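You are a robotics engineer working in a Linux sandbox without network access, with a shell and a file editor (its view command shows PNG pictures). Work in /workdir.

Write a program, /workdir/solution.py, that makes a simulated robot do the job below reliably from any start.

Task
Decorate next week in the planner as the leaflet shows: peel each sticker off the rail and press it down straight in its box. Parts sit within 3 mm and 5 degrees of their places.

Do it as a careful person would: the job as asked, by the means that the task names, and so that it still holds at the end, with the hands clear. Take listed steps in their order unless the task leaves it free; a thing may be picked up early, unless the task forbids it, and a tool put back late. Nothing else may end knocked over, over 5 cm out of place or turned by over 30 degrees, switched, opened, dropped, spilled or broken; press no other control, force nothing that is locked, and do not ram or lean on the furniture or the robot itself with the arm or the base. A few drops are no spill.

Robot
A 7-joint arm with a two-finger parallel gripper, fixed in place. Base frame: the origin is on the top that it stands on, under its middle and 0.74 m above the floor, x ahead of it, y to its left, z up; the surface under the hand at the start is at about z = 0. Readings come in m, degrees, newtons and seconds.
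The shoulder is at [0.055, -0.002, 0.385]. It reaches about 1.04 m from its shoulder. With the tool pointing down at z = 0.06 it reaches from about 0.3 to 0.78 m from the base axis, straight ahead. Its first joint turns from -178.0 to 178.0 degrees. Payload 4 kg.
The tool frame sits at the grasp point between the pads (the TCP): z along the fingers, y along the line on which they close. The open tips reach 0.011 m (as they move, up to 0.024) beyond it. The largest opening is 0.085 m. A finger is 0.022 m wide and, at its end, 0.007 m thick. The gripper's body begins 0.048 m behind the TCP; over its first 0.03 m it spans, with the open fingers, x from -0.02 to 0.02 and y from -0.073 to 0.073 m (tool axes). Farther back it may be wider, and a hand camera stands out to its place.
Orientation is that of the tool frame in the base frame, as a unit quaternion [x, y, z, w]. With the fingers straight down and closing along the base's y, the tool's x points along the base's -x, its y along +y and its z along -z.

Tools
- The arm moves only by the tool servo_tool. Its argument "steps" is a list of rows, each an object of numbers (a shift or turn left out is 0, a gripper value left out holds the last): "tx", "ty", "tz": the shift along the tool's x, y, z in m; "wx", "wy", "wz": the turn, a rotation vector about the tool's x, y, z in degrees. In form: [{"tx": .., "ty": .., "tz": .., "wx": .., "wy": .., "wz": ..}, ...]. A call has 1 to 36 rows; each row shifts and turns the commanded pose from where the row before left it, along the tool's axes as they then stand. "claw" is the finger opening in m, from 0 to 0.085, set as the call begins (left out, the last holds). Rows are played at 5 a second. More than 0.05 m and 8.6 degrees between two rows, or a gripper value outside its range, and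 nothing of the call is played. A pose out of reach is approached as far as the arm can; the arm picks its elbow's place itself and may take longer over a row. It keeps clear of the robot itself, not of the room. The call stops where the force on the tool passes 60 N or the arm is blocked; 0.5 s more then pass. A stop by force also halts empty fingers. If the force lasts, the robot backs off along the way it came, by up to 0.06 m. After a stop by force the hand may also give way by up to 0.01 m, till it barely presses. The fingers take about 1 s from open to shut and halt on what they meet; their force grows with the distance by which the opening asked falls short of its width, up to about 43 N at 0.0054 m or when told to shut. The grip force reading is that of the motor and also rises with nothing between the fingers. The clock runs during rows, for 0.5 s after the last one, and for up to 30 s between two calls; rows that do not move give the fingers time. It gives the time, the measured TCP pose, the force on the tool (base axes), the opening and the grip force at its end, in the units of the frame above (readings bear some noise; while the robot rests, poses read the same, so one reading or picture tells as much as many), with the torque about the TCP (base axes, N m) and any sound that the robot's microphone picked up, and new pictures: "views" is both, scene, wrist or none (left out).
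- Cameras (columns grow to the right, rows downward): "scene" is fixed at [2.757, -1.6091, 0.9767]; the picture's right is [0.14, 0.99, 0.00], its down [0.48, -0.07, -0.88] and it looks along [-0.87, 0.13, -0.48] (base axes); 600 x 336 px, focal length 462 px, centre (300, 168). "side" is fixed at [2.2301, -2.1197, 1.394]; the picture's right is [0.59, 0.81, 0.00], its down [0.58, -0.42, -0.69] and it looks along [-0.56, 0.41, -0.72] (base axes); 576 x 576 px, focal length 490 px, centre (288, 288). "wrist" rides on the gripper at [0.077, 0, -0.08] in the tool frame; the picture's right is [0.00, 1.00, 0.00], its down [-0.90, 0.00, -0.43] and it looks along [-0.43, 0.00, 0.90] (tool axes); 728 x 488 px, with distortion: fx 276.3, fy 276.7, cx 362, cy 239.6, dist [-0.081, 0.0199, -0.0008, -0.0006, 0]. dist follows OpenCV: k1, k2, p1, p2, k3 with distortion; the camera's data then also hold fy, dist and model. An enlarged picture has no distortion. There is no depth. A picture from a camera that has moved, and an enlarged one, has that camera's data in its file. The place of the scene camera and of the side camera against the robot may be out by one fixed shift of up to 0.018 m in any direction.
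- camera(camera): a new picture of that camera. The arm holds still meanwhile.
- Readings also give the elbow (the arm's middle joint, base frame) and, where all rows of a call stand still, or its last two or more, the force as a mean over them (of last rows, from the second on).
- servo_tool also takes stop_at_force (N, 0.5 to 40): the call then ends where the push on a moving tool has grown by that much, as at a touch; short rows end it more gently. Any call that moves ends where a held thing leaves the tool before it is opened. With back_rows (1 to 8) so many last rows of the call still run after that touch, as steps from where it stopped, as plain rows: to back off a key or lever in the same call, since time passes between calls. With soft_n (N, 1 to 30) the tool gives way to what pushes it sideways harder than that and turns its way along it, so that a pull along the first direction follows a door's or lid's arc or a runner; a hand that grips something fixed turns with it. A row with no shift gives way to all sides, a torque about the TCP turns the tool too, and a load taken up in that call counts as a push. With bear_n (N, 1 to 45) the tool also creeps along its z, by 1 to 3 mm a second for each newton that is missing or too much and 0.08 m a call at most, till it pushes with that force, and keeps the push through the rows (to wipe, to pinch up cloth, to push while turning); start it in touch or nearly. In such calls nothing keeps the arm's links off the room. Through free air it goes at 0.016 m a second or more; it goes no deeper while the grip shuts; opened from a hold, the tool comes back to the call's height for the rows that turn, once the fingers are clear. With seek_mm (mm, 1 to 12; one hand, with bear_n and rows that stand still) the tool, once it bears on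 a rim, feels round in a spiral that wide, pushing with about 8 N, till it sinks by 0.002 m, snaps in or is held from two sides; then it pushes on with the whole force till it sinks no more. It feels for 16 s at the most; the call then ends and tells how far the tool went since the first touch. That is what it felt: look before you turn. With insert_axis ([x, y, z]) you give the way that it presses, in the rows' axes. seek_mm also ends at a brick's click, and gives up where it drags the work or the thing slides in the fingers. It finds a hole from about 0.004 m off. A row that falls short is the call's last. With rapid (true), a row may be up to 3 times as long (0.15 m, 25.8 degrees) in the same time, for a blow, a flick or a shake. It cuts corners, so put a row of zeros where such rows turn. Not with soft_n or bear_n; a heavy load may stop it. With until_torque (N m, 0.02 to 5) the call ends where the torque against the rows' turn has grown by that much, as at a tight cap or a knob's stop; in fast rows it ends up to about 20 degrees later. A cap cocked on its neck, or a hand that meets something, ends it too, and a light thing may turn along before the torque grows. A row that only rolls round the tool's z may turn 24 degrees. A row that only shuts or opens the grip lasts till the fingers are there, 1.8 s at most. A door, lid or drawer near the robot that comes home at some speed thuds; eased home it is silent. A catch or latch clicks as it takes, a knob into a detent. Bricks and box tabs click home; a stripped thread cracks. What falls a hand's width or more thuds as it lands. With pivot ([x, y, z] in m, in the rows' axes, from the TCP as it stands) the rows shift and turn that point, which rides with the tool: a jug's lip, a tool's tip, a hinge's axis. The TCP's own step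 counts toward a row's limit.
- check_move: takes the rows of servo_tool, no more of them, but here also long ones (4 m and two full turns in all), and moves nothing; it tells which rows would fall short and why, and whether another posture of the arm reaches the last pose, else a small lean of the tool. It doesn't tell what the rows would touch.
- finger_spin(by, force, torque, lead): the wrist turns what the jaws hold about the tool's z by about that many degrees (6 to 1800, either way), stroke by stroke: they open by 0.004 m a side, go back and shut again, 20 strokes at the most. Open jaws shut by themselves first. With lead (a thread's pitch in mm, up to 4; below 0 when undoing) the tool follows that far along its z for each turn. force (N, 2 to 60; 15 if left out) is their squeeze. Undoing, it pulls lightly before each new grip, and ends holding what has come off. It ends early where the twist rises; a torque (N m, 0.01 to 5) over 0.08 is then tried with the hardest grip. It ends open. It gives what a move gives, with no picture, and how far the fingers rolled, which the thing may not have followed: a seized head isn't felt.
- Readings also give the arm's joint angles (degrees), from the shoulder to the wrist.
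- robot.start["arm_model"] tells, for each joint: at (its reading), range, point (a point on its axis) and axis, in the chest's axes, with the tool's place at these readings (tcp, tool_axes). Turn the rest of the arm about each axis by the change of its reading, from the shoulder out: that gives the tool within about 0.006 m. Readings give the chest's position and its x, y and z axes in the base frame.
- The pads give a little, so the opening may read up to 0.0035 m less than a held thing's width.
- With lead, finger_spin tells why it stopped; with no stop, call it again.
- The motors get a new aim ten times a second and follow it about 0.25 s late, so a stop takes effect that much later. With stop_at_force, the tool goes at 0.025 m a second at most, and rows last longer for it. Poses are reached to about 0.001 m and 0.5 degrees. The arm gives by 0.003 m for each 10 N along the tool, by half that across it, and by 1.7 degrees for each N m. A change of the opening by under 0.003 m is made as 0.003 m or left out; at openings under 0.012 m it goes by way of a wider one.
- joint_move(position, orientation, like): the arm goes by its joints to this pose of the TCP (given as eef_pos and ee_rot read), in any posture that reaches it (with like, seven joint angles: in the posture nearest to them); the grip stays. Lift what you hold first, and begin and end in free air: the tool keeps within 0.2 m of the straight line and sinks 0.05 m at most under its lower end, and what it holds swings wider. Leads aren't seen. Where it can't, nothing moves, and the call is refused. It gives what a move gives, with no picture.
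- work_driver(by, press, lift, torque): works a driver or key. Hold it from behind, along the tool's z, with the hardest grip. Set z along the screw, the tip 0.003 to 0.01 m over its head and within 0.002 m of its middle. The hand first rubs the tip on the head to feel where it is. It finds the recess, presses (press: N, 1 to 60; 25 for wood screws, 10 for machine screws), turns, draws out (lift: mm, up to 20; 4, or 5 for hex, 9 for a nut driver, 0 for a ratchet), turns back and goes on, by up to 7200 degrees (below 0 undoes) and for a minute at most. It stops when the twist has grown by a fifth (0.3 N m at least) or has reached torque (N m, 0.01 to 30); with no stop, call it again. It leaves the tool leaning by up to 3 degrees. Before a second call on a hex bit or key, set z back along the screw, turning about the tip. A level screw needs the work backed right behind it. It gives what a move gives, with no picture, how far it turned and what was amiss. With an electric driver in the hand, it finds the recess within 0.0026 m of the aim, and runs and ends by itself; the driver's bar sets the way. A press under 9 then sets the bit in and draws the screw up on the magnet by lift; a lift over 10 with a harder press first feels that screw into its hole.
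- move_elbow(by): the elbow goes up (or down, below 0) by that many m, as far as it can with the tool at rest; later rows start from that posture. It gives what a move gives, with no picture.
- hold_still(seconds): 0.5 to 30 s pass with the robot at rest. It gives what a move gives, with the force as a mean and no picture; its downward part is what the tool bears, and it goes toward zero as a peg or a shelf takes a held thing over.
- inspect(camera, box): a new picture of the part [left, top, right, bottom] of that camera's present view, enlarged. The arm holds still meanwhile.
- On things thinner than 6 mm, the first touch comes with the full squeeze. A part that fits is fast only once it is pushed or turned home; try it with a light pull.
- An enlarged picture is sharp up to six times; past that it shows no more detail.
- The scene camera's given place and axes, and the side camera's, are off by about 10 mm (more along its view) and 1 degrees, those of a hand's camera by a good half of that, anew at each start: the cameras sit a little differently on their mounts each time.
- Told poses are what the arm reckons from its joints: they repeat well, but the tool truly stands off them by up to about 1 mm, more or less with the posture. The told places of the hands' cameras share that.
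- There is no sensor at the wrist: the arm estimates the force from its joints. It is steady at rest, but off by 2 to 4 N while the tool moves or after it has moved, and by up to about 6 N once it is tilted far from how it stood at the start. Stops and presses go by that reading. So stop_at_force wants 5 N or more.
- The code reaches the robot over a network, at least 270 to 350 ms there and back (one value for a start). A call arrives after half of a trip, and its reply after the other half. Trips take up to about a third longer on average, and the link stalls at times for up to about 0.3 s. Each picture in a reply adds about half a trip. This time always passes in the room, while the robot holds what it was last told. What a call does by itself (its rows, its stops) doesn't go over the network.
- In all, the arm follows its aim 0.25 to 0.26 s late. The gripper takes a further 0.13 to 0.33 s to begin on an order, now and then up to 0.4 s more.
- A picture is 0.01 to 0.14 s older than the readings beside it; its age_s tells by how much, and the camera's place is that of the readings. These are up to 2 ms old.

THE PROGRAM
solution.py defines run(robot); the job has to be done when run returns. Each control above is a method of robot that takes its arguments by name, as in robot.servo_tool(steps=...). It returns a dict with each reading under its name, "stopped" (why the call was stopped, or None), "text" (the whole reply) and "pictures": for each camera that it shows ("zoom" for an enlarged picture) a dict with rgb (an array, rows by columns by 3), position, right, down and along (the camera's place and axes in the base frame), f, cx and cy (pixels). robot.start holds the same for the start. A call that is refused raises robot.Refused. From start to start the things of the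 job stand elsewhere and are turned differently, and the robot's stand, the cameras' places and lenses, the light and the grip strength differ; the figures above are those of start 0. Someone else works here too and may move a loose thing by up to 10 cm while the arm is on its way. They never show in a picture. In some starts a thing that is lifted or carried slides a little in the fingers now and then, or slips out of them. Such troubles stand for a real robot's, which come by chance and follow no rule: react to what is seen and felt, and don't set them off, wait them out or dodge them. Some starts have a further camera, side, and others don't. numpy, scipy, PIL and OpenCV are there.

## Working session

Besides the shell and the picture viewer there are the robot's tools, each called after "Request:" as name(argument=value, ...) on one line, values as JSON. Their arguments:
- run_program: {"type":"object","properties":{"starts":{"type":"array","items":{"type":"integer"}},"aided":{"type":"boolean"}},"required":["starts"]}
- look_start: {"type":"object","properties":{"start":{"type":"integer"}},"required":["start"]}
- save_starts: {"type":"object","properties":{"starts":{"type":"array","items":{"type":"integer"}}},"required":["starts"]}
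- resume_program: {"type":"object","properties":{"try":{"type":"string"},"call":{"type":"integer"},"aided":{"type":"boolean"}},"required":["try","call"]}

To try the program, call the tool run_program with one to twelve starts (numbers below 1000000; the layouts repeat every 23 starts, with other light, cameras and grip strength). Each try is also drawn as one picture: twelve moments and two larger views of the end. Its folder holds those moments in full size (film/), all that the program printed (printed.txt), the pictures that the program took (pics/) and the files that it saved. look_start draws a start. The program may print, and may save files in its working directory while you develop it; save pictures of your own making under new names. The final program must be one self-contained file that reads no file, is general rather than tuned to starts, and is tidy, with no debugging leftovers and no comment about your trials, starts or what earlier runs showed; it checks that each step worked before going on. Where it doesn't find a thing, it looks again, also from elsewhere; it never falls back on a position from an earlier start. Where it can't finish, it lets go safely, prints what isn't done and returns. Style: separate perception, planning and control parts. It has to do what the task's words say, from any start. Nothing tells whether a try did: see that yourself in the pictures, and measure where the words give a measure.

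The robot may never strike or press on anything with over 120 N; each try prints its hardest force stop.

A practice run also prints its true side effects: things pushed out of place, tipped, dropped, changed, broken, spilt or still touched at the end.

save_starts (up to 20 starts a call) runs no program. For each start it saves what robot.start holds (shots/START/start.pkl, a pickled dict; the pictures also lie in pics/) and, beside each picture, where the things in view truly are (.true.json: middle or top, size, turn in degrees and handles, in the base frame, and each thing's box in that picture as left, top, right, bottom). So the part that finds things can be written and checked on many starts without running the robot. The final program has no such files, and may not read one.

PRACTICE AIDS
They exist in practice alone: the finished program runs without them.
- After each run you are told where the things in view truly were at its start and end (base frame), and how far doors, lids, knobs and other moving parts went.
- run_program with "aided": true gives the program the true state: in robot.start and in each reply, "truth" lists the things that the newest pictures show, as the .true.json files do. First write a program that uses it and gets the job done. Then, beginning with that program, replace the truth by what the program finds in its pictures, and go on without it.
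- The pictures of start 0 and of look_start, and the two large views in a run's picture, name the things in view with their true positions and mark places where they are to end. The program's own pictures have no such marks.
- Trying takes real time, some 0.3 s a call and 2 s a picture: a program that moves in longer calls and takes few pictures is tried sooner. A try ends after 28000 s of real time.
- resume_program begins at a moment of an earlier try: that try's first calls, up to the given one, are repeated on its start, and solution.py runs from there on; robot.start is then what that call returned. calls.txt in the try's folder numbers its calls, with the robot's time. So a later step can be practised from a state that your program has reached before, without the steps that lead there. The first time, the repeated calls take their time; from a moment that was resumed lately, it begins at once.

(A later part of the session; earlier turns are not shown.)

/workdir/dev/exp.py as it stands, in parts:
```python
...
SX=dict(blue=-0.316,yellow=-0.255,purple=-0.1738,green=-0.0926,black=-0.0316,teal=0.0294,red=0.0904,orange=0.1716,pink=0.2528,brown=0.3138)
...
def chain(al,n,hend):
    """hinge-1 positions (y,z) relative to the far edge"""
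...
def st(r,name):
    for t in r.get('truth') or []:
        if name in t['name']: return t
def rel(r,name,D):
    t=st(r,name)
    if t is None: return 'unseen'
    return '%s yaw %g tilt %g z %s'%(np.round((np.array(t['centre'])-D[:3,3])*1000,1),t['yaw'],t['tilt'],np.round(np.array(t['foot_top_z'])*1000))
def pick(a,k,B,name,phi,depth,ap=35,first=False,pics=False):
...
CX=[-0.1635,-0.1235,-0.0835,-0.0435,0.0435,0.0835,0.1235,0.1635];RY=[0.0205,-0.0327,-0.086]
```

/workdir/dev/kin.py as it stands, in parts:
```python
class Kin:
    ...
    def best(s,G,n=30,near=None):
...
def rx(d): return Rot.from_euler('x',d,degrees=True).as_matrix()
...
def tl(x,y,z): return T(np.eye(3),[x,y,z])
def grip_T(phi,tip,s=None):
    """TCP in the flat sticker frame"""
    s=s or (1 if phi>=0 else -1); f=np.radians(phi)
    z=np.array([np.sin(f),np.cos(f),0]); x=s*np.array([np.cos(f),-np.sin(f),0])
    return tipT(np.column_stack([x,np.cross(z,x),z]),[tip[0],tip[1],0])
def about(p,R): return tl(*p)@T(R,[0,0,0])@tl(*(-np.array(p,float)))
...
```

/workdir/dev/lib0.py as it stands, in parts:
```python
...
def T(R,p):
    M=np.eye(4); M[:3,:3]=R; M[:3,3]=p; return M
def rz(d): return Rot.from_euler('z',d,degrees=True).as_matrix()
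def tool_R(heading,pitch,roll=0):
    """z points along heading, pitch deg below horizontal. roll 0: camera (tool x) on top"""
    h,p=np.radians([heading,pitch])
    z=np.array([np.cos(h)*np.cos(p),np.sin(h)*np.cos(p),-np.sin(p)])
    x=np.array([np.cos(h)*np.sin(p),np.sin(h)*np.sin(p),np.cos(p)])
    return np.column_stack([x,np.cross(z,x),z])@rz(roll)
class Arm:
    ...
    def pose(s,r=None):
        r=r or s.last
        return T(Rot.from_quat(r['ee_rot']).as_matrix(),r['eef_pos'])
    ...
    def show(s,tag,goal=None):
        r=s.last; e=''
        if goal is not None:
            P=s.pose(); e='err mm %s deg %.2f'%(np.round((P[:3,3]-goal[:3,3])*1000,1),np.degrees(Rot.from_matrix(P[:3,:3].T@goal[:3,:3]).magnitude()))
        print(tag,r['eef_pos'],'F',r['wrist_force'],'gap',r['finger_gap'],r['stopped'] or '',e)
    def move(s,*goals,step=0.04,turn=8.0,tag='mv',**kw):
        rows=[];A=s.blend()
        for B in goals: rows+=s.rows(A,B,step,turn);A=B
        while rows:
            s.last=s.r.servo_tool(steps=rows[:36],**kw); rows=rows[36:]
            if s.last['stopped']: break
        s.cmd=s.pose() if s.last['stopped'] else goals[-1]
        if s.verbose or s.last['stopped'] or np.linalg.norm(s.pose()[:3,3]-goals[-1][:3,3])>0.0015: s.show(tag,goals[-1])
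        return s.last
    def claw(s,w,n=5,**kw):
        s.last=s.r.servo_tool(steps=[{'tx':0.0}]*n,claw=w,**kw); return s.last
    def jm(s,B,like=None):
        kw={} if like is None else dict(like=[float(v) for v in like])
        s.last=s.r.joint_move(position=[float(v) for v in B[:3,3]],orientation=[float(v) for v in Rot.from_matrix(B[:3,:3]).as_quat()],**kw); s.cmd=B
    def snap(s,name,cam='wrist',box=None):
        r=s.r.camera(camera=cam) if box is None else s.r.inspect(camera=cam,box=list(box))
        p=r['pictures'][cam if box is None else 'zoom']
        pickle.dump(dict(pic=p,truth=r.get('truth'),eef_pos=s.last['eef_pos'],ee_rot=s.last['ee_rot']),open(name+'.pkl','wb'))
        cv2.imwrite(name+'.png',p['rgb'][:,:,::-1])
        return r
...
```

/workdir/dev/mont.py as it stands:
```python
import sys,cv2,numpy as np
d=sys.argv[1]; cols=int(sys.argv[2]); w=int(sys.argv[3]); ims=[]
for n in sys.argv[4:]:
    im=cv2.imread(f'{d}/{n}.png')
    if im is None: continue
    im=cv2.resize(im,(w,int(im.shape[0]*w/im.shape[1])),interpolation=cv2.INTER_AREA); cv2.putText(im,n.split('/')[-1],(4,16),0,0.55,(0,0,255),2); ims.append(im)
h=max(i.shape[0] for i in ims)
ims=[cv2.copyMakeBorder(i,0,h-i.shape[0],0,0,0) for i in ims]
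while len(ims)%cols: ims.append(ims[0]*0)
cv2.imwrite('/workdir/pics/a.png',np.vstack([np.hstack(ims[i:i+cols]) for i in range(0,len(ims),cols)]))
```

Request:
resume_program(try="runs/012_start16", call=30, aided=true)

```text
start 16: the program ran to its end; ended at 80 s after 15 calls; force stops 0; side effects: week teal is still touched; picture: runs/013_start16/film.png
truly, at the start (base frame, m): blue dotted sticker middle [0.204, 0.212, 0.079], turned 0.0 degrees; yellow sunflower sticker middle [0.265, 0.212, 0.079], turned 0.0 degrees; purple garland sticker middle [0.346, 0.21, 0.079], turned 0.0 degrees; green gingham sticker middle [0.428, 0.212, 0.079], turned 0.0 degrees; black night-flower sticker middle [0.489, 0.212, 0.079], turned 0.0 degrees; teal checklist sticker middle [0.55, 0.212, 0.079], turned 0.0 degrees; red pinstripe sticker middle [0.611, 0.212, 0.079], turned 0.0 degrees; orange striped sticker middle [0.692, 0.21, 0.079], turned 0.0 degrees; pink paw-print sticker middle [0.773, 0.212, 0.079], turned 0.0 degrees; brown leopard sticker middle [0.834, 0.212, 0.079], turned 0.0 degrees; layout leaflet middle [0.4, 0.465, 0.133], turned -12.0 degrees; sticker board middle [0.52, 0.09, 0.04], turned 0.0 degrees; open weekly planner middle [0.52, 0.048, 0.024], turned 0.0 degrees
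truly, at the end (base frame, m): blue dotted sticker middle [0.204, 0.212, 0.079], turned 0.0 degrees; yellow sunflower sticker middle [0.265, 0.212, 0.079], turned 0.0 degrees; purple garland sticker middle [0.346, 0.21, 0.079], turned 0.0 degrees; green gingham sticker middle [0.428, 0.212, 0.079], turned 0.0 degrees; black night-flower sticker middle [0.489, 0.212, 0.079], turned 0.0 degrees; teal checklist sticker middle [0.683, 0.049, 0.027], turned 1.0 degrees; red pinstripe sticker middle [0.684, 0.112, 0.02], turned 0.0 degrees; orange striped sticker middle [0.692, 0.21, 0.079], turned 0.0 degrees; pink paw-print sticker middle [0.773, 0.212, 0.079], turned 0.0 degrees; brown leopard sticker middle [0.834, 0.212, 0.079], turned 0.0 degrees; open weekly planner middle [0.52, 0.048, 0.024], turned 0.0 degrees; sticker board middle [0.52, 0.09, 0.04], turned 0.0 degrees
[0.5 6.7 8. ] yaw 0 tilt 6 z [20. 36.]
[0.5 3.7 6. ] yaw 1 tilt 14 z [20. 32.]
[-0.5  2.7  6. ] yaw 1 tilt 14 z [20. 32.] [3.0, -1.4, 2.2]
[ 0.5 -0.3  6. ] yaw 1 tilt 14 z [20. 32.] [2.9, -2.0, 1.6]
[ 0.5 -2.3  6. ] yaw 1 tilt 14 z [20. 32.] [2.3, -2.7, 1.6]
[ 0.5 -5.3  7. ] yaw 1 tilt 16 z [20. 33.] [2.2, -2.8, 1.4]
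[-0.5 -7.3  7. ] yaw 1 tilt 15 z [20. 33.] [2.7, -2.5, 1.2]
[-0.5 -8.3  7. ] yaw 1 tilt 15 z [20. 33.] [2.2, -1.9, 1.3]
```

```bash
cd /workdir/dev; python3 mont.py ../runs/013_start16 4 330 c0 c1 c2 c3 c4 c5 c6 c7
```

```text
(no output)
```

View /workdir/pics/a.png

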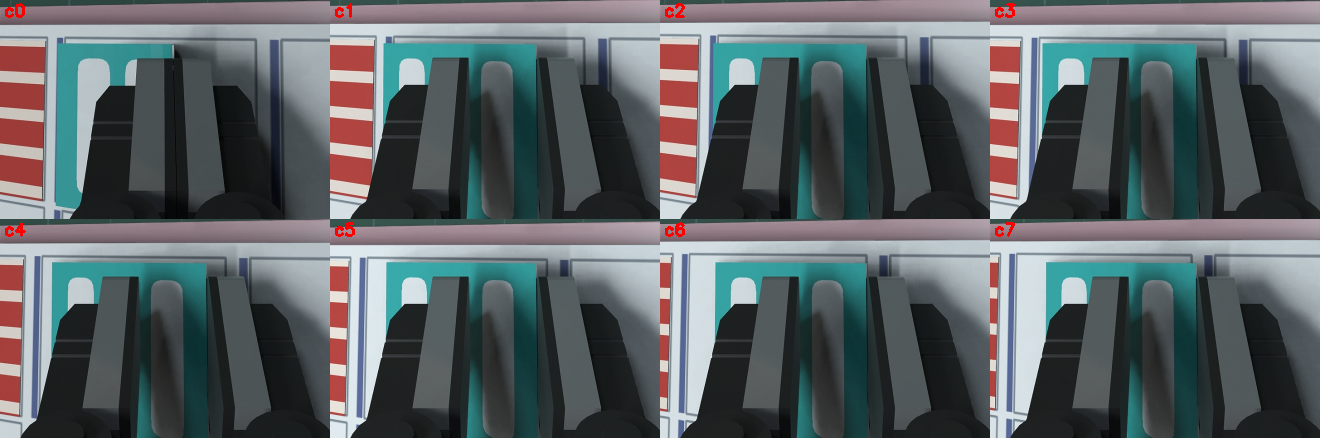

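```bash
cd /workdir/dev && cat >> exp.py <<'E'
def place2(a,B,name,G,h,box,al,hend,al2=92,gap=0.012,pics=True):
    D=B@tl(box[0],box[1],0.02); hy=-h/2+l
    def at(p,al=al): return D@tl(0,h/2+p[0],p[1])@T(rx(-al),[0,0,0])@tl(0,-hy,0)@G
    ch=chain(al,round(h/l),hend)
    path=[at(p) for p in ch]
    a.move(tl(0,0,0.07)@path[0],tl(0,0,0.005)@path[0])
    a.move(*path,step=0.003)
    print('  laid',rel(a.snap(name+'0',box=Z),name,D),a.last['wrist_force'])
    a.move(*[at(ch[-1],t) for t in np.linspace(al,al2,12)[1:]]); P=at(ch[-1],al2)
    print('  turn',rel(a.snap(name+'1',box=Z),name,D),a.last['wrist_force'])
    a.claw(gap,6)
    print('  open',rel(a.snap(name+'2',box=Z),name,D),a.last['wrist_force'],a.last['finger_gap'])
    a.move(tl(0,0,-0.015)@P,step=0.002,stop_at_force=10); Q=a.pose()
    print('  prss',rel(a.snap(name+'3',box=Z),name,D),round((Q[2,3]-P[2,3])*1000,1))
    a.move(tl(0,0,0.004)@Q)
    a.claw(0.042,6)
    print('  wide',rel(a.snap(name+'4',box=Z),name,D))
    a.move(tl(0,0,0.06)@Q)
    r=a.snap(name+'5');t=st(r,name);print('  end ',rel(r,name,D))
    return t is not None and t['foot_top_z'][0]<0.022
E
sed -i "s/r\['stopped'\] or ''/(r['stopped'] or '')[:45]/" lib0.py
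cat > e11.py <<'E'
def run(robot):
    a=Arm(robot); k=Kin(robot.start);B=tl(0.52,0.09,0)
    a.move(T(tool_R(180,90),[0.373,0.3,0.36]))
    a.move(T(tool_R(180,90),[0.48,0.1,0.33]))
    for i,(name,phi,depth,al,hend,box) in enumerate([
        ('red',55,0.014,70,0.003,(CX[7],RY[0])),
        ('teal',30,0.013,60,0.003,(CX[7],RY[1])),
        ('black',15,0.013,75,0.002,(CX[7],RY[2])),
        ('orange',50,0.010,70,0.0005,(0.143,-0.132)),
        ('pink',45,0.011,70,0.004,(CX[6],RY[0])),
        ('purple',10,0.010,65,0.001,(0.063,-0.132))]):
        print(name,phi,depth,al,hend)
        G,h=pick(a,k,B,name,phi,depth,first=i==0,pics=name in('orange','purple'))
        if not place2(a,B,name,G,h,box,al,hend): break
E
cat lib0.py kin.py exp.py e11.py > ../solution.py
```

```text
(no output)
```

Request:
run_program(starts=[16], aided=true)

```text
start 16: the program ran to its end; ended at 249 s after 127 calls; force stops 0; side effects: none; picture: runs/014_start16/film.png
truly, at the start (base frame, m): blue dotted sticker middle [0.204, 0.212, 0.079], turned 0.0 degrees; yellow sunflower sticker middle [0.265, 0.212, 0.079], turned 0.0 degrees; purple garland sticker middle [0.346, 0.21, 0.079], turned 0.0 degrees; green gingham sticker middle [0.428, 0.212, 0.079], turned 0.0 degrees; black night-flower sticker middle [0.489, 0.212, 0.079], turned 0.0 degrees; teal checklist sticker middle [0.55, 0.212, 0.079], turned 0.0 degrees; red pinstripe sticker middle [0.611, 0.212, 0.079], turned 0.0 degrees; orange striped sticker middle [0.692, 0.21, 0.079], turned 0.0 degrees; pink paw-print sticker middle [0.773, 0.212, 0.079], turned 0.0 degrees; brown leopard sticker middle [0.834, 0.212, 0.079], turned 0.0 degrees; layout leaflet middle [0.4, 0.465, 0.133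], turned -12.0 degrees; sticker board middle [0.52, 0.09, 0.04], turned 0.0 degrees; open weekly planner middle [0.52, 0.048, 0.024], turned 0.0 degrees
truly, at the end (base frame, m): blue dotted sticker middle [0.204, 0.212, 0.079], turned 0.0 degrees; yellow sunflower sticker middle [0.265, 0.212, 0.079], turned 0.0 degrees; purple garland sticker middle [0.58, -0.028, 0.02], turned 8.0 degrees; green gingham sticker middle [0.427, 0.213, 0.079], turned 0.0 degrees; black night-flower sticker middle [0.683, 0.008, 0.02], turned 0.0 degrees; teal checklist sticker middle [0.685, 0.056, 0.02], turned 0.0 degrees; red pinstripe sticker middle [0.684, 0.115, 0.02], turned 0.0 degrees; orange striped sticker middle [0.666, -0.028, 0.02], turned -8.0 degrees; pink paw-print sticker middle [0.644, 0.118, 0.02], turned 0.0 degrees; brown leopard sticker middle [0.834, 0.213, 0.079], turned 0.0 degrees; open weekly planner middle [0.52, 0.048, 0.024], turned 0.0 degrees; sticker board middle [0.52, 0.091, 0.04], turned 0.0 degrees
ng err mm [ 0.3 -0.3 10.7] deg 0.18
  prss [-0.5  7.   6. ] yaw 0 tilt 0 z [20. 33.] -4.3
  wide [-0.5  5.   0. ] yaw 0 tilt 0 z [20. 21.]
  end  [-0.5  5.   0. ] yaw 0 tilt 0 z [20. 21.]
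orange 50 0.01 70 0.0005
  grip [ 0.4 -0.5  0. ] yaw 0 tilt 0 z [79. 79.]
mv [0.6807, 0.1956, 0.1336] F [2.8, -0.1, 3.1] gap 0.0005  err mm [0.4 1.6 2.5] deg 0.30
  held [0.4 3.5 1. ] yaw 1 tilt 35 z [105. 125.]
mv [0.6529, -0.0553, 0.0554] F [-2.1, -3.6, 11.6] gap 0.004  err mm [ 1.2 -3.1  6.8] deg 0.77
  laid [ 1.  4. 10.] yaw 2 tilt 35 z [20. 40.] [-2.1, -3.6, 11.6]
mv [0.6512, -0.0408, 0.0479] F [1.1, -2.7, 2.8] gap 0.0 stopped in row 10: the held thing left the to err mm [-0.5  0.2 -2.4] deg 2.59
  turn [ 3. 15.  1.] yaw -8 tilt 2 z [20. 22.] [1.1, -2.7, 2.8]
  open [ 3. 15.  1.] yaw -8 tilt 2 z [20. 22.] [1.1, -2.4, 2.8] 0.012
mv [0.6522, -0.0414, 0.0445] F [1.8, -1.8, 2.8] gap 0.012 stopped in row 7: the force on the tool chang err mm [ 0.5 -0.4  9.2] deg 0.80
  prss [ 4. 15.  0.] yaw -8 tilt 1 z [20. 21.] -5.8
mv [0.6512, -0.0406, 0.0474] F [2.6, -1.1, 2.0] gap 0.012  err mm [-1.   0.8 -1.1] deg 0.57
  wide [ 3. 16.  0.] yaw -8 tilt 1 z [20. 21.]
  end  [ 3. 16.  0.] yaw -8 tilt 1 z [20. 21.]
pink 45 0.011 70 0.004
  laid [-0.5  7.5  9. ] yaw 0 tilt 9 z [20. 38.] [3.3, 0.3, -0.3]
  turn [0.5 8.5 9. ] yaw 0 tilt 7 z [20. 38.] [1.9, 0.8, 1.6]
  open [0.5 5.5 9. ] yaw 0 tilt 11 z [20. 38.] [1.4, -1.3, 1.7] 0.012
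mv [0.6348, 0.0996, 0.0454] F [0.8, -0.2, 1.4] gap 0.012 stopped in row 8: the force on the tool chang err mm [ 0.5 -4.4  6.7] deg 0.47
  prss [0.5 6.5 0. ] yaw 0 tilt 0 z [20. 20.] -8.3
  wide [0.5 6.5 0. ] yaw 0 tilt 0 z [20. 20.]
  end  [0.5 6.5 0. ] yaw 0 tilt 0 z [20. 20.]
purple 10 0.01 65 0.001
  grip [-1.2  3.5  6. ] yaw 4 tilt 18 z [79. 91.]
  held [-1.2  0.5 -2. ] yaw 3 tilt 35 z [102. 122.]
mv [0.5896, -0.0592, 0.0564] F [-2.2, -3.4, 15.1] gap 0.0035  err mm [-0.1 -3.9  6.8] deg 0.12
  laid [-1.  1. 10.] yaw 4 tilt 39 z [20. 40.] [-2.2, -3.4, 15.1]
mv [0.5917, -0.0447, 0.0615] F [-1.2, -7.9, 20.4] gap 0.0055  err mm [ 2.  -3.8  9. ] deg 0.36
  turn [ 2.  6. 12.] yaw 6 tilt 46 z [20. 44.] [-1.2, -7.9, 20.4]
  open [-3. 14.  0.] yaw 8 tilt 0 z [20. 20.] [1.3, -2.3, 1.5] 0.012
mv [0.589, -0.039, 0.0461] F [-0.7, -3.0, 1.4] gap 0.012 stopped in row 7: the force on the tool chang err mm [-0.7  1.9  8.6] deg 0.15
  prss [-3. 14.  0.] yaw 8 tilt 0 z [20. 20.] -6.4
  wide [-3. 14.  0.] yaw 8 tilt 0 z [20. 20.]
  end  [-3. 14.  0.] yaw 8 tilt 0 z [20. 20.]
```

```bash
cd /workdir/runs; cat 014_start16/printed.txt
```

```text
red 55 0.014 70 0.003
  laid [0.5 6.5 9. ] yaw 1 tilt 5 z [20. 37.] [2.1, -1.0, 2.4]
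  turn [0.5 8.5 9. ] yaw 0 tilt 8 z [20. 38.] [3.9, -0.3, 0.8]
  open [0.5 6.5 9. ] yaw 0 tilt 12 z [20. 38.] [2.6, 0.1, 1.6] 0.012
mv [0.6701, 0.1033, 0.0433] F [1.9, -1.2, 1.8] gap 0.012 stopped in row 7: the force on the tool chang err mm [-0.  -0.3 10.5] deg 0.25
  prss [0.5 7.5 6. ] yaw 1 tilt 0 z [20. 33.] -4.5
  wide [0.5 4.5 0. ] yaw 1 tilt 0 z [20. 20.]
  end  [0.5 4.5 0. ] yaw 1 tilt 0 z [20. 20.]
teal 30 0.013 60 0.003
  laid [-0.5  4.7  9. ] yaw 0 tilt 14 z [20. 38.] [1.5, -2.9, 2.5]
  turn [ 0.5  8.7 10. ] yaw 0 tilt 10 z [20. 39.] [2.0, -3.7, 1.0]
  open [ 0.5  4.7 13. ] yaw 0 tilt 34 z [20. 45.] [0.5, -2.3, 0.7] 0.012
mv [0.6813, 0.0512, 0.0469] F [0.7, -3.0, 2.3] gap 0.012 stopped in row 8: the force on the tool chang err mm [0.3 0.6 9.6] deg 0.39
  prss [1.5 5.7 8. ] yaw 0 tilt 0 z [20. 36.] -5.4
  wide [ 1.5 -0.3  0. ] yaw 0 tilt 0 z [20. 20.]
  end  [ 1.5 -0.3  0. ] yaw 0 tilt 0 z [20. 20.]
black 15 0.013 75 0.002
mv [0.6003, 0.0667, 0.1527] F [1.7, -0.4, -0.1] gap 0.0005 stopped in row 4: the held thing left the too err mm [-87.6  54.5  68.8] deg 18.05
  laid [-0.5  7.   8. ] yaw 0 tilt 0 z [20. 36.] [1.2, -0.3, 3.0]
  turn [-0.5  8.   8. ] yaw 0 tilt 1 z [20. 37.] [1.9, 0.7, 0.1]
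  open [-0.5  7.   8. ] yaw 0 tilt 17 z [20. 37.] [3.1, -0.5, 0.8] 0.012
mv [0.6882, -0.0032, 0.0467] F [1.6, 0.1, 2.7] gap 0.012 stopped in row 7: the force on the tool chang err mm [ 0.3 -0.3 10.7] deg 0.18
  prss [-0.5  7.   6. ] yaw 0 tilt 0 z [20. 33.] -4.3
  wide [-0.5  5.   0. ] yaw 0 tilt 0 z [20. 21.]
  end  [-0.5  5.   0. ] yaw 0 tilt 0 z [20. 21.]
orange 50 0.01 70 0.0005
  grip [ 0.4 -0.5  0. ] yaw 0 tilt 0 z [79. 79.]
mv [0.6807, 0.1956, 0.1336] F [2.8, -0.1, 3.1] gap 0.0005  err mm [0.4 1.6 2.5] deg 0.30
  held [0.4 3.5 1. ] yaw 1 tilt 35 z [105. 125.]
mv [0.6529, -0.0553, 0.0554] F [-2.1, -3.6, 11.6] gap 0.004  err mm [ 1.2 -3.1  6.8] deg 0.77
  laid [ 1.  4. 10.] yaw 2 tilt 35 z [20. 40.] [-2.1, -3.6, 11.6]
mv [0.6512, -0.0408, 0.0479] F [1.1, -2.7, 2.8] gap 0.0 stopped in row 10: the held thing left the to err mm [-0.5  0.2 -2.4] deg 2.59
  turn [ 3. 15.  1.] yaw -8 tilt 2 z [20. 22.] [1.1, -2.7, 2.8]
  open [ 3. 15.  1.] yaw -8 tilt 2 z [20. 22.] [1.1, -2.4, 2.8] 0.012
mv [0.6522, -0.0414, 0.0445] F [1.8, -1.8, 2.8] gap 0.012 stopped in row 7: the force on the tool chang err mm [ 0.5 -0.4  9.2] deg 0.80
  prss [ 4. 15.  0.] yaw -8 tilt 1 z [20. 21.] -5.8
mv [0.6512, -0.0406, 0.0474] F [2.6, -1.1, 2.0] gap 0.012  err mm [-1.   0.8 -1.1] deg 0.57
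  wide [ 3. 16.  0.] yaw -8 tilt 1 z [20. 21.]
  end  [ 3. 16.  0.] yaw -8 tilt 1 z [20. 21.]
pink 45 0.011 70 0.004
  laid [-0.5  7.5  9. ] yaw 0 tilt 9 z [20. 38.] [3.3, 0.3, -0.3]
  turn [0.5 8.5 9. ] yaw 0 tilt 7 z [20. 38.] [1.9, 0.8, 1.6]
  open [0.5 5.5 9. ] yaw 0 tilt 11 z [20. 38.] [1.4, -1.3, 1.7] 0.012
mv [0.6348, 0.0996, 0.0454] F [0.8, -0.2, 1.4] gap 0.012 stopped in row 8: the force on the tool chang err mm [ 0.5 -4.4  6.7] deg 0.47
  prss [0.5 6.5 0. ] yaw 0 tilt 0 z [20. 20.] -8.3
  wide [0.5 6.5 0. ] yaw 0 tilt 0 z [20. 20.]
  end  [0.5 6.5 0. ] yaw 0 tilt 0 z [20. 20.]
purple 10 0.01 65 0.001
  grip [-1.2  3.5  6. ] yaw 4 tilt 18 z [79. 91.]
  held [-1.2  0.5 -2. ] yaw 3 tilt 35 z [102. 122.]
mv [0.5896, -0.0592, 0.0564] F [-2.2, -3.4, 15.1] gap 0.0035  err mm [-0.1 -3.9  6.8] deg 0.12
  laid [-1.  1. 10.] yaw 4 tilt 39 z [20. 40.] [-2.2, -3.4, 15.1]
mv [0.5917, -0.0447, 0.0615] F [-1.2, -7.9, 20.4] gap 0.0055  err mm [ 2.  -3.8  9. ] deg 0.36
  turn [ 2.  6. 12.] yaw 6 tilt 46 z [20. 44.] [-1.2, -7.9, 20.4]
  open [-3. 14.  0.] yaw 8 tilt 0 z [20. 20.] [1.3, -2.3, 1.5] 0.012
mv [0.589, -0.039, 0.0461] F [-0.7, -3.0, 1.4] gap 0.012 stopped in row 7: the force on the tool chang err mm [-0.7  1.9  8.6] deg 0.15
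  prss [-3. 14.  0.] yaw 8 tilt 0 z [20. 20.] -6.4
  wide [-3. 14.  0.] yaw 8 tilt 0 z [20. 20.]
  end  [-3. 14.  0.] yaw 8 tilt 0 z [20. 20.]
```

```bash
cd /workdir/dev
cat >> exp.py <<'E'
def place3(a,B,name,G,h,box,al,hend,al2,gap,press):
    D=B@tl(box[0],box[1],0.02); hy=-h/2+l
    def at(p,al=al): return D@tl(0,h/2+p[0],p[1])@T(rx(-al),[0,0,0])@tl(0,-hy,0)@G
    ch=chain(al,round(h/l),hend)
    path=[at(p) for p in ch]
    while a.move(tl(0,0,0.07)@path[0],tl(0,0,0.005)@path[0])['stopped']: pass
    a.move(*path,*[at(ch[-1],t) for t in np.linspace(al,al2,7)[1:]],step=0.003); P=at(ch[-1],al2)
    print('  turn',rel(a.snap(name+'1',box=Z),name,D))
    a.claw(gap,6)
    print('  open',rel(a.snap(name+'2',box=Z),name,D),a.last['finger_gap'])
    if press:
        a.verbose=None
        a.move(tl(0,0,-0.015)@P,step=0.002,stop_at_force=10); P=a.pose()
        print('  prss',rel(a.snap(name+'3',box=Z),name,D))
        a.move(tl(0,0,0.004)@P)
        a.claw(0.045,6)
    a.move(tl(0,0,0.06)@P)
    r=a.snap(name+'5');t=st(r,name);print('  end ',rel(r,name,D))
    return t is not None and t['foot_top_z'][0]<0.022
E
sed -i "s/if s.verbose or s.last\['stopped'\] or np.linalg.norm(s.pose()\[:3,3\]-goals\[-1\]\[:3,3\])>0.0015: s.show/if 'stop_at_force' not in kw and (s.verbose or s.last['stopped'] or np.linalg.norm(s.pose()[:3,3]-goals[-1][:3,3])>0.0015): s.show/" lib0.py
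cat > e12.py <<'E'
def run(robot):
    a=Arm(robot); k=Kin(robot.start);B=tl(0.52,0.09,0)
    a.move(T(tool_R(180,90),[0.373,0.3,0.36]))
    a.move(T(tool_R(180,90),[0.48,0.1,0.33]))
    for i,(name,phi,depth,al,hend,al2,gap,press,box) in enumerate([
        ('red',55,0.014,70,0.002,90,0.003,1,(CX[7],RY[0])),
        ('teal',30,0.013,70,0.002,90,0.003,1,(CX[7],RY[1])),
        ('black',15,0.013,70,0.002,90,0.004,1,(CX[7],RY[2])),
        ('pink',45,0.013,70,0.003,88,0.05,0,(CX[6],RY[0])),
        ('brown',55,0.013,70,0.002,88,0.05,0,(CX[6],RY[1])),
        ('green',10,0.013,70,0.002,88,0.05,0,(CX[6],RY[2])),
        ('yellow',0,0.010,70,0.003,80,0.05,0,(CX[1],RY[0])),
        ]):
        print(name,phi,depth,al,hend)
        G,h=pick(a,k,B,name,phi,depth,first=i==0)
        if not place3(a,B,name,G,h,box,al,hend,al2,gap,press): break
E
cat lib0.py kin.py exp.py e12.py > ../solution.py
```

```text
(no output)
```

Request:
run_program(starts=[16], aided=true)

```text
start 16: the program ran to its end; ended at 227 s after 105 calls; force stops 0; side effects: none; picture: runs/015_start16/film.png
truly, at the start (base frame, m): blue dotted sticker middle [0.204, 0.212, 0.079], turned 0.0 degrees; yellow sunflower sticker middle [0.265, 0.212, 0.079], turned 0.0 degrees; purple garland sticker middle [0.346, 0.21, 0.079], turned 0.0 degrees; green gingham sticker middle [0.428, 0.212, 0.079], turned 0.0 degrees; black night-flower sticker middle [0.489, 0.212, 0.079], turned 0.0 degrees; teal checklist sticker middle [0.55, 0.212, 0.079], turned 0.0 degrees; red pinstripe sticker middle [0.611, 0.212, 0.079], turned 0.0 degrees; orange striped sticker middle [0.692, 0.21, 0.079], turned 0.0 degrees; pink paw-print sticker middle [0.773, 0.212, 0.079], turned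 0.0 degrees; brown leopard sticker middle [0.834, 0.212, 0.079], turned 0.0 degrees; layout leaflet middle [0.4, 0.465, 0.133], turned -12.0 degrees; sticker board middle [0.52, 0.09, 0.04], turned 0.0 degrees; open weekly planner middle [0.52, 0.048, 0.024], turned 0.0 degrees
truly, at the end (base frame, m): blue dotted sticker middle [0.204, 0.212, 0.079], turned 0.0 degrees; yellow sunflower sticker middle [0.397, 0.111, 0.02], turned 0.0 degrees; purple garland sticker middle [0.346, 0.21, 0.079], turned 0.0 degrees; green gingham sticker middle [0.64, -0.019, 0.023], turned -4.0 degrees; black night-flower sticker middle [0.683, 0.005, 0.021], turned -2.0 degrees; teal checklist sticker middle [0.682, 0.056, 0.02], turned 0.0 degrees; red pinstripe sticker middle [0.684, 0.108, 0.02], turned 0.0 degrees; orange striped sticker middle [0.692, 0.21, 0.079], turned 0.0 degrees; pink paw-print sticker middle [0.644, 0.111, 0.02], turned 0.0 degrees; brown leopard sticker middle [0.644, 0.058, 0.02], turned 0.0 degrees; sticker board middle [0.52, 0.09, 0.04], turned 0.0 degrees; open weekly planner middle [0.52, 0.047, 0.024], turned 0.0 degrees; layout leaflet middle [0.4, 0.465, 0.133], turned -12.0 degrees
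red 55 0.014 70 0.002
  turn [0.5 7.5 9. ] yaw 0 tilt 9 z [20. 39.]
  open [0.5 7.5 9. ] yaw 0 tilt 7 z [20. 38.] 0.0005
  prss [0.5 7.5 8. ] yaw 0 tilt 1 z [20. 37.]
  end  [ 0.5 -0.5  0. ] yaw 0 tilt 0 z [20. 20.]
teal 30 0.013 70 0.002
  turn [-0.5  8.7  8. ] yaw 0 tilt 0 z [20. 36.]
  open [-0.5  7.7  8. ] yaw 0 tilt 0 z [20. 36.] 0.0005
  prss [-0.5  8.7  8. ] yaw 0 tilt 2 z [20. 37.]
  end  [-1.5 -0.3  0. ] yaw 0 tilt 0 z [20. 20.]
black 15 0.013 70 0.002
mv [0.6893, 0.0079, 0.0828] F [1.6, -0.4, 1.3] gap 0.0005  err mm [1.4 0.8 0.5] deg 0.20
  turn [0.5 9.  9. ] yaw 0 tilt 3 z [20. 37.]
  open [0.5 9.  9. ] yaw 0 tilt 3 z [20. 37.] 0.0005
  prss [0.5 9.  8. ] yaw 0 tilt 1 z [20. 37.]
  end  [0.5 2.  1. ] yaw -1 tilt 1 z [20. 21.]
pink 45 0.013 70 0.003
  turn [0.5 8.5 9. ] yaw 0 tilt 7 z [20. 38.]
  open [0.5 1.5 0. ] yaw 0 tilt 0 z [20. 21.] 0.0495
  end  [0.5 1.5 0. ] yaw 0 tilt 0 z [20. 21.]
brown 55 0.013 70 0.002
  turn [0.5 8.7 8. ] yaw 0 tilt 0 z [20. 36.]
  open [0.5 0.7 0. ] yaw 0 tilt 0 z [20. 21.] 0.05
  end  [0.5 0.7 0. ] yaw 0 tilt 0 z [20. 21.]
green 10 0.013 70 0.002
  turn [-0.5  8.  10. ] yaw 0 tilt 10 z [20. 40.]
  open [ -1.5 -13.   11. ] yaw 0 tilt 26 z [20. 42.] 0.05
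  end  [ -3.5 -23.    3. ] yaw -4 tilt 6 z [20. 26.]
yellow 0 0.01 70 0.003
mv [0.2653, 0.1397, 0.158] F [3.5, 0.1, 4.3] gap 0.05  err mm [0.3 0.3 1.8] deg 0.23
mv [0.2669, 0.1854, 0.1204] F [1.7, 0.5, 1.5] gap 0.0005  err mm [  1.9  -2.  -10.8] deg 0.59
mv [0.2665, 0.1284, 0.1497] F [2.6, 0.6, 1.4] gap 0.0005  err mm [ 1.5 -1.  -6.5] deg 0.59
mv [0.3977, 0.1134, 0.0792] F [1.9, -0.3, 1.8] gap 0.0005  err mm [ 1.2  0.1 -4. ] deg 0.19
mv [0.3971, 0.0973, 0.0507] F [0.6, 1.1, 2.3] gap 0.0005  err mm [ 0.6 -0.3 -1.8] deg 0.39
  turn [0.5 6.5 8. ] yaw 0 tilt 0 z [20. 36.]
  open [0.5 0.5 0. ] yaw 0 tilt 0 z [20. 21.] 0.0495
  end  [0.5 0.5 0. ] yaw 0 tilt 0 z [20. 21.]
```

```bash
cd /workdir/dev
cat > exp2.py <<'E'
def chainN(al,n,l,hend=0.0):
    """hinge-1 positions (y,z) relative to far edge, n free tiles, frictionless"""
    from scipy.optimize import minimize
    A=np.radians(al);out=[];th=np.full(n,A*0.9)
    for h in np.r_[n*l*np.sin(A)*(1-np.linspace(0,1,16)[1:]**1.5)]:
        h=max(h,hend)
        r=minimize(lambda t:np.sum(np.diff(np.r_[A,t])**2),th,constraints=dict(type='eq',fun=lambda t:np.sin(t).sum()-h/l),bounds=[(0,A)]*n,method='SLSQP')
        th=r.x;out.append((-l*np.cos(th).sum(),h))
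        if h<=hend: break
    return [(-n*l*np.cos(A),n*l*np.sin(A))]+out
def pickw(a,k,B,name,s,pc,depth,ap,lt):
    """s=+1: hold the -x end"""
    S=B@tl(SX[name],0.1205,0.079)@T(rz(-90*s),[0,0,0]);h=0.078
    f=np.radians(-pc*s)
    # rail-side corner 2.5mm off the rail edge; outer corner is the deeper one
    cx=s*(0.0025+0.0025+0.011*np.cos(f))
    tip=(cx,-h/2+depth-0.011*abs(np.sin(f)))
    G=grip_T(-pc*s,tip,s);hy=-h/2+lt
    P=S@about([0,hy,0],rx(-ap))@G
    Q=tl(0,-0.06,0.1)@P; a.move(tl(0,0,0.25-a.pose()[2,3])@a.pose());a.jm(Q,k.best(Q))
    a.claw(0.026,4)
    a.move(tl(0,-0.03,0.0)@P,P,step=0.015); a.snap(name+'p',box=Z)
    a.claw(0.0,6)
    print('  grip',rel(a.snap(name+'g',box=Z),name,S))
    ch=chainN(ap,round(h/lt)-1,lt)[::-1]
    path=[S@tl(0,h/2+p[0],p[1])@T(rx(-ap),[0,0,0])@tl(0,-hy,0)@G for p in ch]
    a.move(*path[:5],step=0.004)
    print('  peel',rel(a.snap(name+'q',box=Z),name,S),a.last['wrist_force'])
    E=tl(0,0,0.02)@path[-1]
    a.move(*path[5:],E,step=0.004)
    print('  held',rel(a.snap(name+'h',box=Z),name,E@np.linalg.inv(G)))
    a.move(tl(0,-0.05,0.04)@E)
    return G,h
def place4(a,B,name,G,h,lt,box,al,al2,gap,force,yaw=0,drag=0):
    D=B@tl(box[0],box[1],0.02)@T(rz(yaw),[0,0,0]); hy=-h/2+lt
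    def at(p,al=al): return D@tl(0,h/2+p[0],p[1])@T(rx(-al),[0,0,0])@tl(0,-hy,0)@G
    ch=chainN(al,round(h/lt)-1,lt,0.002)
    path=[at(p) for p in ch]
    while a.move(tl(0,0,0.05)@path[0],tl(0,0,0.008)@path[0])['stopped']: pass
    print('  over',rel(a.snap(name+'0',box=Z),name,tl(0,0,0.008)@path[0]@np.linalg.inv(G)))
    a.move(*path,*[at(ch[-1],t) for t in np.linspace(al,al2,5)[1:]],step=0.003); P=at(ch[-1],al2)
    print('  turn',rel(a.snap(name+'1',box=Z),name,D))
    if force:
        a.move(tl(0,0,-0.008)@P,step=0.001,stop_at_force=force); print('  dz',round((a.pose()[2,3]-P[2,3])*1000,1),a.last['wrist_force'],a.last['finger_gap']);P=a.pose()
        print('  prss',rel(a.snap(name+'3',box=Z),name,D))
    else: P=tl(0,0,-0.002)@P;a.move(P)
    a.claw(gap,6)
    print('  open',rel(a.snap(name+'2',box=Z),name,D),a.last['wrist_force'])
    if drag: P=D@tl(0,-0.025,0.002)@np.linalg.inv(D)@P; a.move(P,step=0.002)
    a.move(tl(0,0,0.06)@P)
    r=a.snap(name+'5');t=st(r,name);print('  end ',rel(r,name,D))
    return t is not None and t['foot_top_z'][0]<0.022
E
cat > e13.py <<'E'
def run(robot):
    a=Arm(robot); k=Kin(robot.start);B=tl(0.52,0.09,0)
    a.move(T(tool_R(180,90),[0.373,0.3,0.36]))
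    a.move(T(tool_R(180,90),[0.48,0.1,0.33]))
    for i,(name,phi,depth,al,al2,gap,force,box) in enumerate([
        ('red',30,0.011,60,60,0.013,10,(CX[7],RY[0])),
        ('green',20,0.013,70,85,0.013,10,(CX[7],RY[1])),
        ]):
        print(name)
        G,h=pick(a,k,B,name,phi,depth,first=i==0)
        if not place4(a,B,name,G,h,l,box,al,al2,gap,force,drag=1): return
    print('orange')
    G,h=pickw(a,k,B,'orange',1,8,0.010,35,0.0156)
    place4(a,B,'orange',G,h,0.0156,(0.143,-0.132),55,65,0.013,10,yaw=-90,drag=1)
E
cat lib0.py kin.py exp.py exp2.py e13.py > ../solution.py
```

```text
(no output)
```

Request:
run_program(starts=[16], aided=true)

```text
start 16: the program ran to its end; ended at 140 s after 59 calls; force stops 0; side effects: none; picture: runs/016_start16/film.png
truly, at the start (base frame, m): blue dotted sticker middle [0.204, 0.212, 0.079], turned 0.0 degrees; yellow sunflower sticker middle [0.265, 0.212, 0.079], turned 0.0 degrees; purple garland sticker middle [0.346, 0.21, 0.079], turned 0.0 degrees; green gingham sticker middle [0.428, 0.212, 0.079], turned 0.0 degrees; black night-flower sticker middle [0.489, 0.212, 0.079], turned 0.0 degrees; teal checklist sticker middle [0.55, 0.212, 0.079], turned 0.0 degrees; red pinstripe sticker middle [0.611, 0.212, 0.079], turned 0.0 degrees; orange striped sticker middle [0.692, 0.21, 0.079], turned 0.0 degrees; pink paw-print sticker middle [0.773, 0.212, 0.079], turned 0.0 degrees; brown leopard sticker middle [0.834, 0.212, 0.079], turned 0.0 degrees; layout leaflet middle [0.4, 0.465, 0.133], turned -12.0 degrees; sticker board middle [0.52, 0.09, 0.04], turned 0.0 degrees; open weekly planner middle [0.52, 0.048, 0.024], turned 0.0 degrees
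truly, at the end (base frame, m): blue dotted sticker middle [0.204, 0.212, 0.079], turned 0.0 degrees; yellow sunflower sticker middle [0.265, 0.212, 0.079], turned 0.0 degrees; purple garland sticker middle [0.346, 0.21, 0.079], turned 0.0 degrees; green gingham sticker middle [0.684, 0.058, 0.02], turned 0.0 degrees; black night-flower sticker middle [0.489, 0.212, 0.079], turned 0.0 degrees; teal checklist sticker middle [0.55, 0.212, 0.079], turned 0.0 degrees; red pinstripe sticker middle [0.683, 0.113, 0.02], turned 0.0 degrees; orange striped sticker middle [0.665, -0.044, 0.021], turned -1.0 degrees; pink paw-print sticker middle [0.773, 0.212, 0.079], turned 0.0 degrees; brown leopard sticker middle [0.834, 0.212, 0.079], turned 0.0 degrees; open weekly planner middle [0.52, 0.048, 0.024], turned 0.0 degrees; sticker board middle [0.52, 0.09, 0.04], turned 0.0 degrees
red
  over [-0.5  0.5 -0.8] yaw 0 tilt 61 z [27. 69.]
  turn [-0.5  5.5  7. ] yaw 0 tilt 1 z [20. 35.]
  dz -0.9 [3.1, 0.9, 2.7] 0.0005
  prss [-0.5  4.5  7. ] yaw 0 tilt 0 z [20. 34.]
  open [-0.5  2.5  6. ] yaw 0 tilt 8 z [20. 31.] [2.7, 1.8, 2.2]
mv [0.6803, 0.0629, 0.0488] F [1.6, -1.1, 0.7] gap 0.0127  err mm [-0.4  0.6 -1.4] deg 0.11
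  end  [-0.5  2.5  0. ] yaw 0 tilt 0 z [20. 21.]
green
mv [0.4285, 0.1804, 0.0947] F [2.8, -1.7, 0.7] gap 0.024  err mm [-1.   0.4 -1.1] deg 0.24
  over [ 0.5 -0.1  0.4] yaw 0 tilt 70 z [29. 74.]
  turn [0.5 7.7 9. ] yaw 0 tilt 7 z [20. 38.]
  dz -4.1 [0.5, -1.8, 8.9] 0.0005
  prss [0.5 7.7 8. ] yaw 0 tilt 0 z [20. 36.]
  open [0.5 4.7 8. ] yaw 0 tilt 11 z [20. 37.] [3.2, -2.8, 4.1]
mv [0.6852, 0.0222, 0.0476] F [0.3, -1.0, 0.8] gap 0.0127  err mm [-1.  -0.3 -1.5] deg 0.36
  end  [0.5 0.7 0. ] yaw 0 tilt 0 z [20. 21.]
orange
  grip [ 1.4 -0.5  6. ] yaw 0 tilt 0 z [79. 91.]
mv [0.6449, 0.1914, 0.1085] F [1.6, -0.2, 1.9] gap 0.0005  err mm [ 0.1  0.1 -1.5] deg 0.14
  peel [ 3.4 -0.5 10. ] yaw 0 tilt 12 z [ 79. 100.] [1.6, -0.2, 1.9]
  held [-0.7 -0.5 -3.4] yaw 0 tilt 40 z [ 93. 143.]
mv [0.6489, -0.0627, 0.1052] F [2.5, -1.0, 0.5] gap 0.0005  err mm [ 0.4 -1.5  0.8] deg 0.19
  over [-0.6 -2.  -0.9] yaw 0 tilt 58 z [26. 92.]
mv [0.6279, -0.0617, 0.0551] F [-1.4, -1.5, 9.1] gap 0.0015  err mm [ 1.2 -0.5  5.1] deg 0.68
  turn [ 6. -2. 10.] yaw -1 tilt 0 z [20. 40.]
  dz 5.9 [1.8, -2.2, 4.7] 0.0013
  prss [ 6. -2. 10.] yaw -1 tilt 0 z [20. 41.]
  open [ 5. -2. 10.] yaw -1 tilt 3 z [20. 39.] [0.7, -2.2, 0.8]
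mv [0.6008, -0.0616, 0.0538] F [1.9, 0.6, 0.6] gap 0.0127  err mm [-2.4  0.  -4.1] deg 1.66
mv [0.6019, -0.0613, 0.1161] F [0.0, -1.3, 0.6] gap 0.0127  err mm [-1.3  0.3 -1.8] deg 1.11
  end  [ 2. -2.  1.] yaw -1 tilt 0 z [20. 21.]
```

```bash
cd /workdir/dev; python3 mont.py ../runs/016_start16 4 330 orangep orangeg orangeq orangeh orange0 orange1 orange2 orange5
```

```text
(no output)
```

View /workdir/pics/a.png

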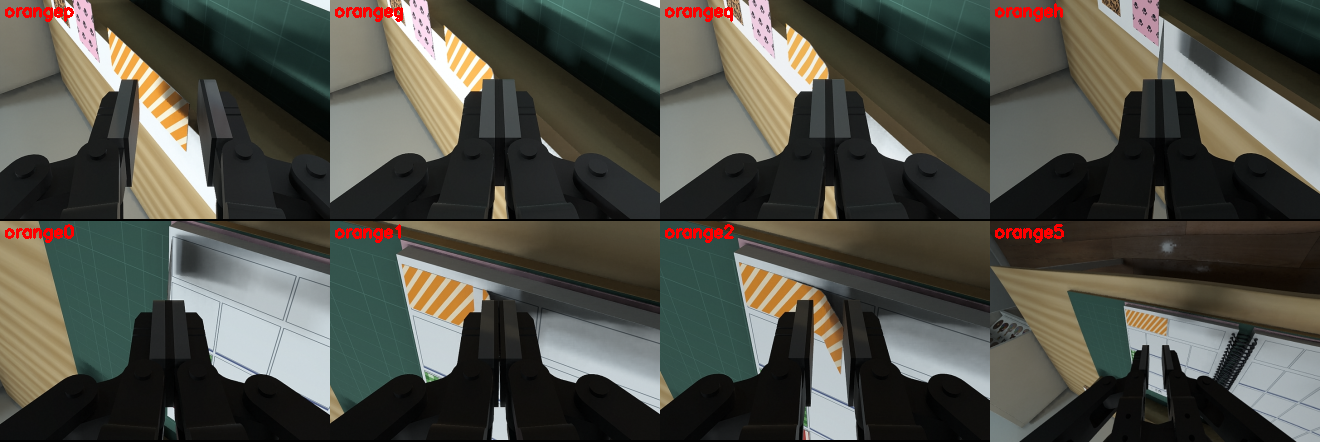

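```bash
cd /workdir/dev
cat > e14.py <<'E'
def campose(pos,heading,pitch,roll=0):
    R=tool_R(heading,pitch,roll)
    return T(R,np.array(pos)-R@np.array([0.077,0,-0.08]))
def run(robot):
    a=Arm(robot); B=T(np.eye(3),[0.52,0.09,0]); k=Kin(robot.start)
    a.move(T(tool_R(180,90),[0.373,0.3,0.36]),claw=0.0)
    a.move(B@T(tool_R(150,90),[-0.1,-0.05,0.33]))
    i=0
    for pos,h,p in [((-0.1,-0.0,0.25),150,70),((-0.1,-0.09,0.22),90,65),((0.1,-0.09,0.22),90,65),((0.1,0.03,0.22),90,65),((0.05,-0.05,0.25),20,70),((0.0,-0.1,0.35),45,65),((0.0,-0.12,0.4),90,60),((-0.1,0.08,0.33),78,40),((-0.15,0.08,0.22),90,65),((0.2,0.08,0.22),80,70)]:
        a.move(B@campose(pos,h,p))
        a.snap('v%d'%i); a.snap('z%d'%i,box=(162,0,562,268)); i+=1
    a.move(B@campose((-0.1,-0.0,0.25),90,65))
    a.claw(0.024);a.snap('g24');a.claw(0.085);a.snap('g85')
E
cat lib0.py kin.py e14.py > ../solution.py
```

```text
(no output)
```

Request:
run_program(starts=[16])

```text
start 16: the program ran to its end; ended at 49 s after 37 calls; force stops 0; side effects: none; picture: runs/017_start16/film.png
truly, at the start (base frame, m): blue dotted sticker middle [0.204, 0.212, 0.079], turned 0.0 degrees; yellow sunflower sticker middle [0.265, 0.212, 0.079], turned 0.0 degrees; purple garland sticker middle [0.346, 0.21, 0.079], turned 0.0 degrees; green gingham sticker middle [0.428, 0.212, 0.079], turned 0.0 degrees; black night-flower sticker middle [0.489, 0.212, 0.079], turned 0.0 degrees; teal checklist sticker middle [0.55, 0.212, 0.079], turned 0.0 degrees; red pinstripe sticker middle [0.611, 0.212, 0.079], turned 0.0 degrees; orange striped sticker middle [0.692, 0.21, 0.079], turned 0.0 degrees; pink paw-print sticker middle [0.773, 0.212, 0.079], turned 0.0 degrees; brown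 leopard sticker middle [0.834, 0.212, 0.079], turned 0.0 degrees; layout leaflet middle [0.4, 0.465, 0.133], turned -12.0 degrees; sticker board middle [0.52, 0.09, 0.04], turned 0.0 degrees; open weekly planner middle [0.52, 0.048, 0.024], turned 0.0 degrees
truly, at the end (base frame, m): blue dotted sticker middle [0.204, 0.212, 0.079], turned 0.0 degrees; yellow sunflower sticker middle [0.265, 0.212, 0.079], turned 0.0 degrees; purple garland sticker middle [0.346, 0.21, 0.079], turned 0.0 degrees; green gingham sticker middle [0.428, 0.212, 0.079], turned 0.0 degrees; black night-flower sticker middle [0.489, 0.212, 0.079], turned 0.0 degrees; teal checklist sticker middle [0.55, 0.212, 0.079], turned 0.0 degrees; red pinstripe sticker middle [0.611, 0.212, 0.079], turned 0.0 degrees; orange striped sticker middle [0.692, 0.21, 0.079], turned 0.0 degrees; pink paw-print sticker middle [0.773, 0.212, 0.079], turned 0.0 degrees; brown leopard sticker middle [0.834, 0.212, 0.079], turned 0.0 degrees; open weekly planner middle [0.52, 0.048, 0.024], turned 0.0 degrees; sticker board middle [0.52, 0.09, 0.04], turned 0.0 degrees; layout leaflet middle [0.4, 0.465, 0.133], turned -12.0 degrees
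mv [0.62, 0.0838, 0.113] F [1.0, 0.6, 1.6] gap 0.0  err mm [ 0.  -0.2 -2. ] deg 0.13
mv [0.4963, -0.0344, 0.2458] F [2.0, -2.1, 0.9] gap 0.0  err mm [1.7 1.  0.8] deg 0.22
```

```bash
cd /workdir/dev; python3 mont.py ../runs/017_start16 3 480 v1 z1 z2 v6 v7 z8
```

```text
(no output)
```

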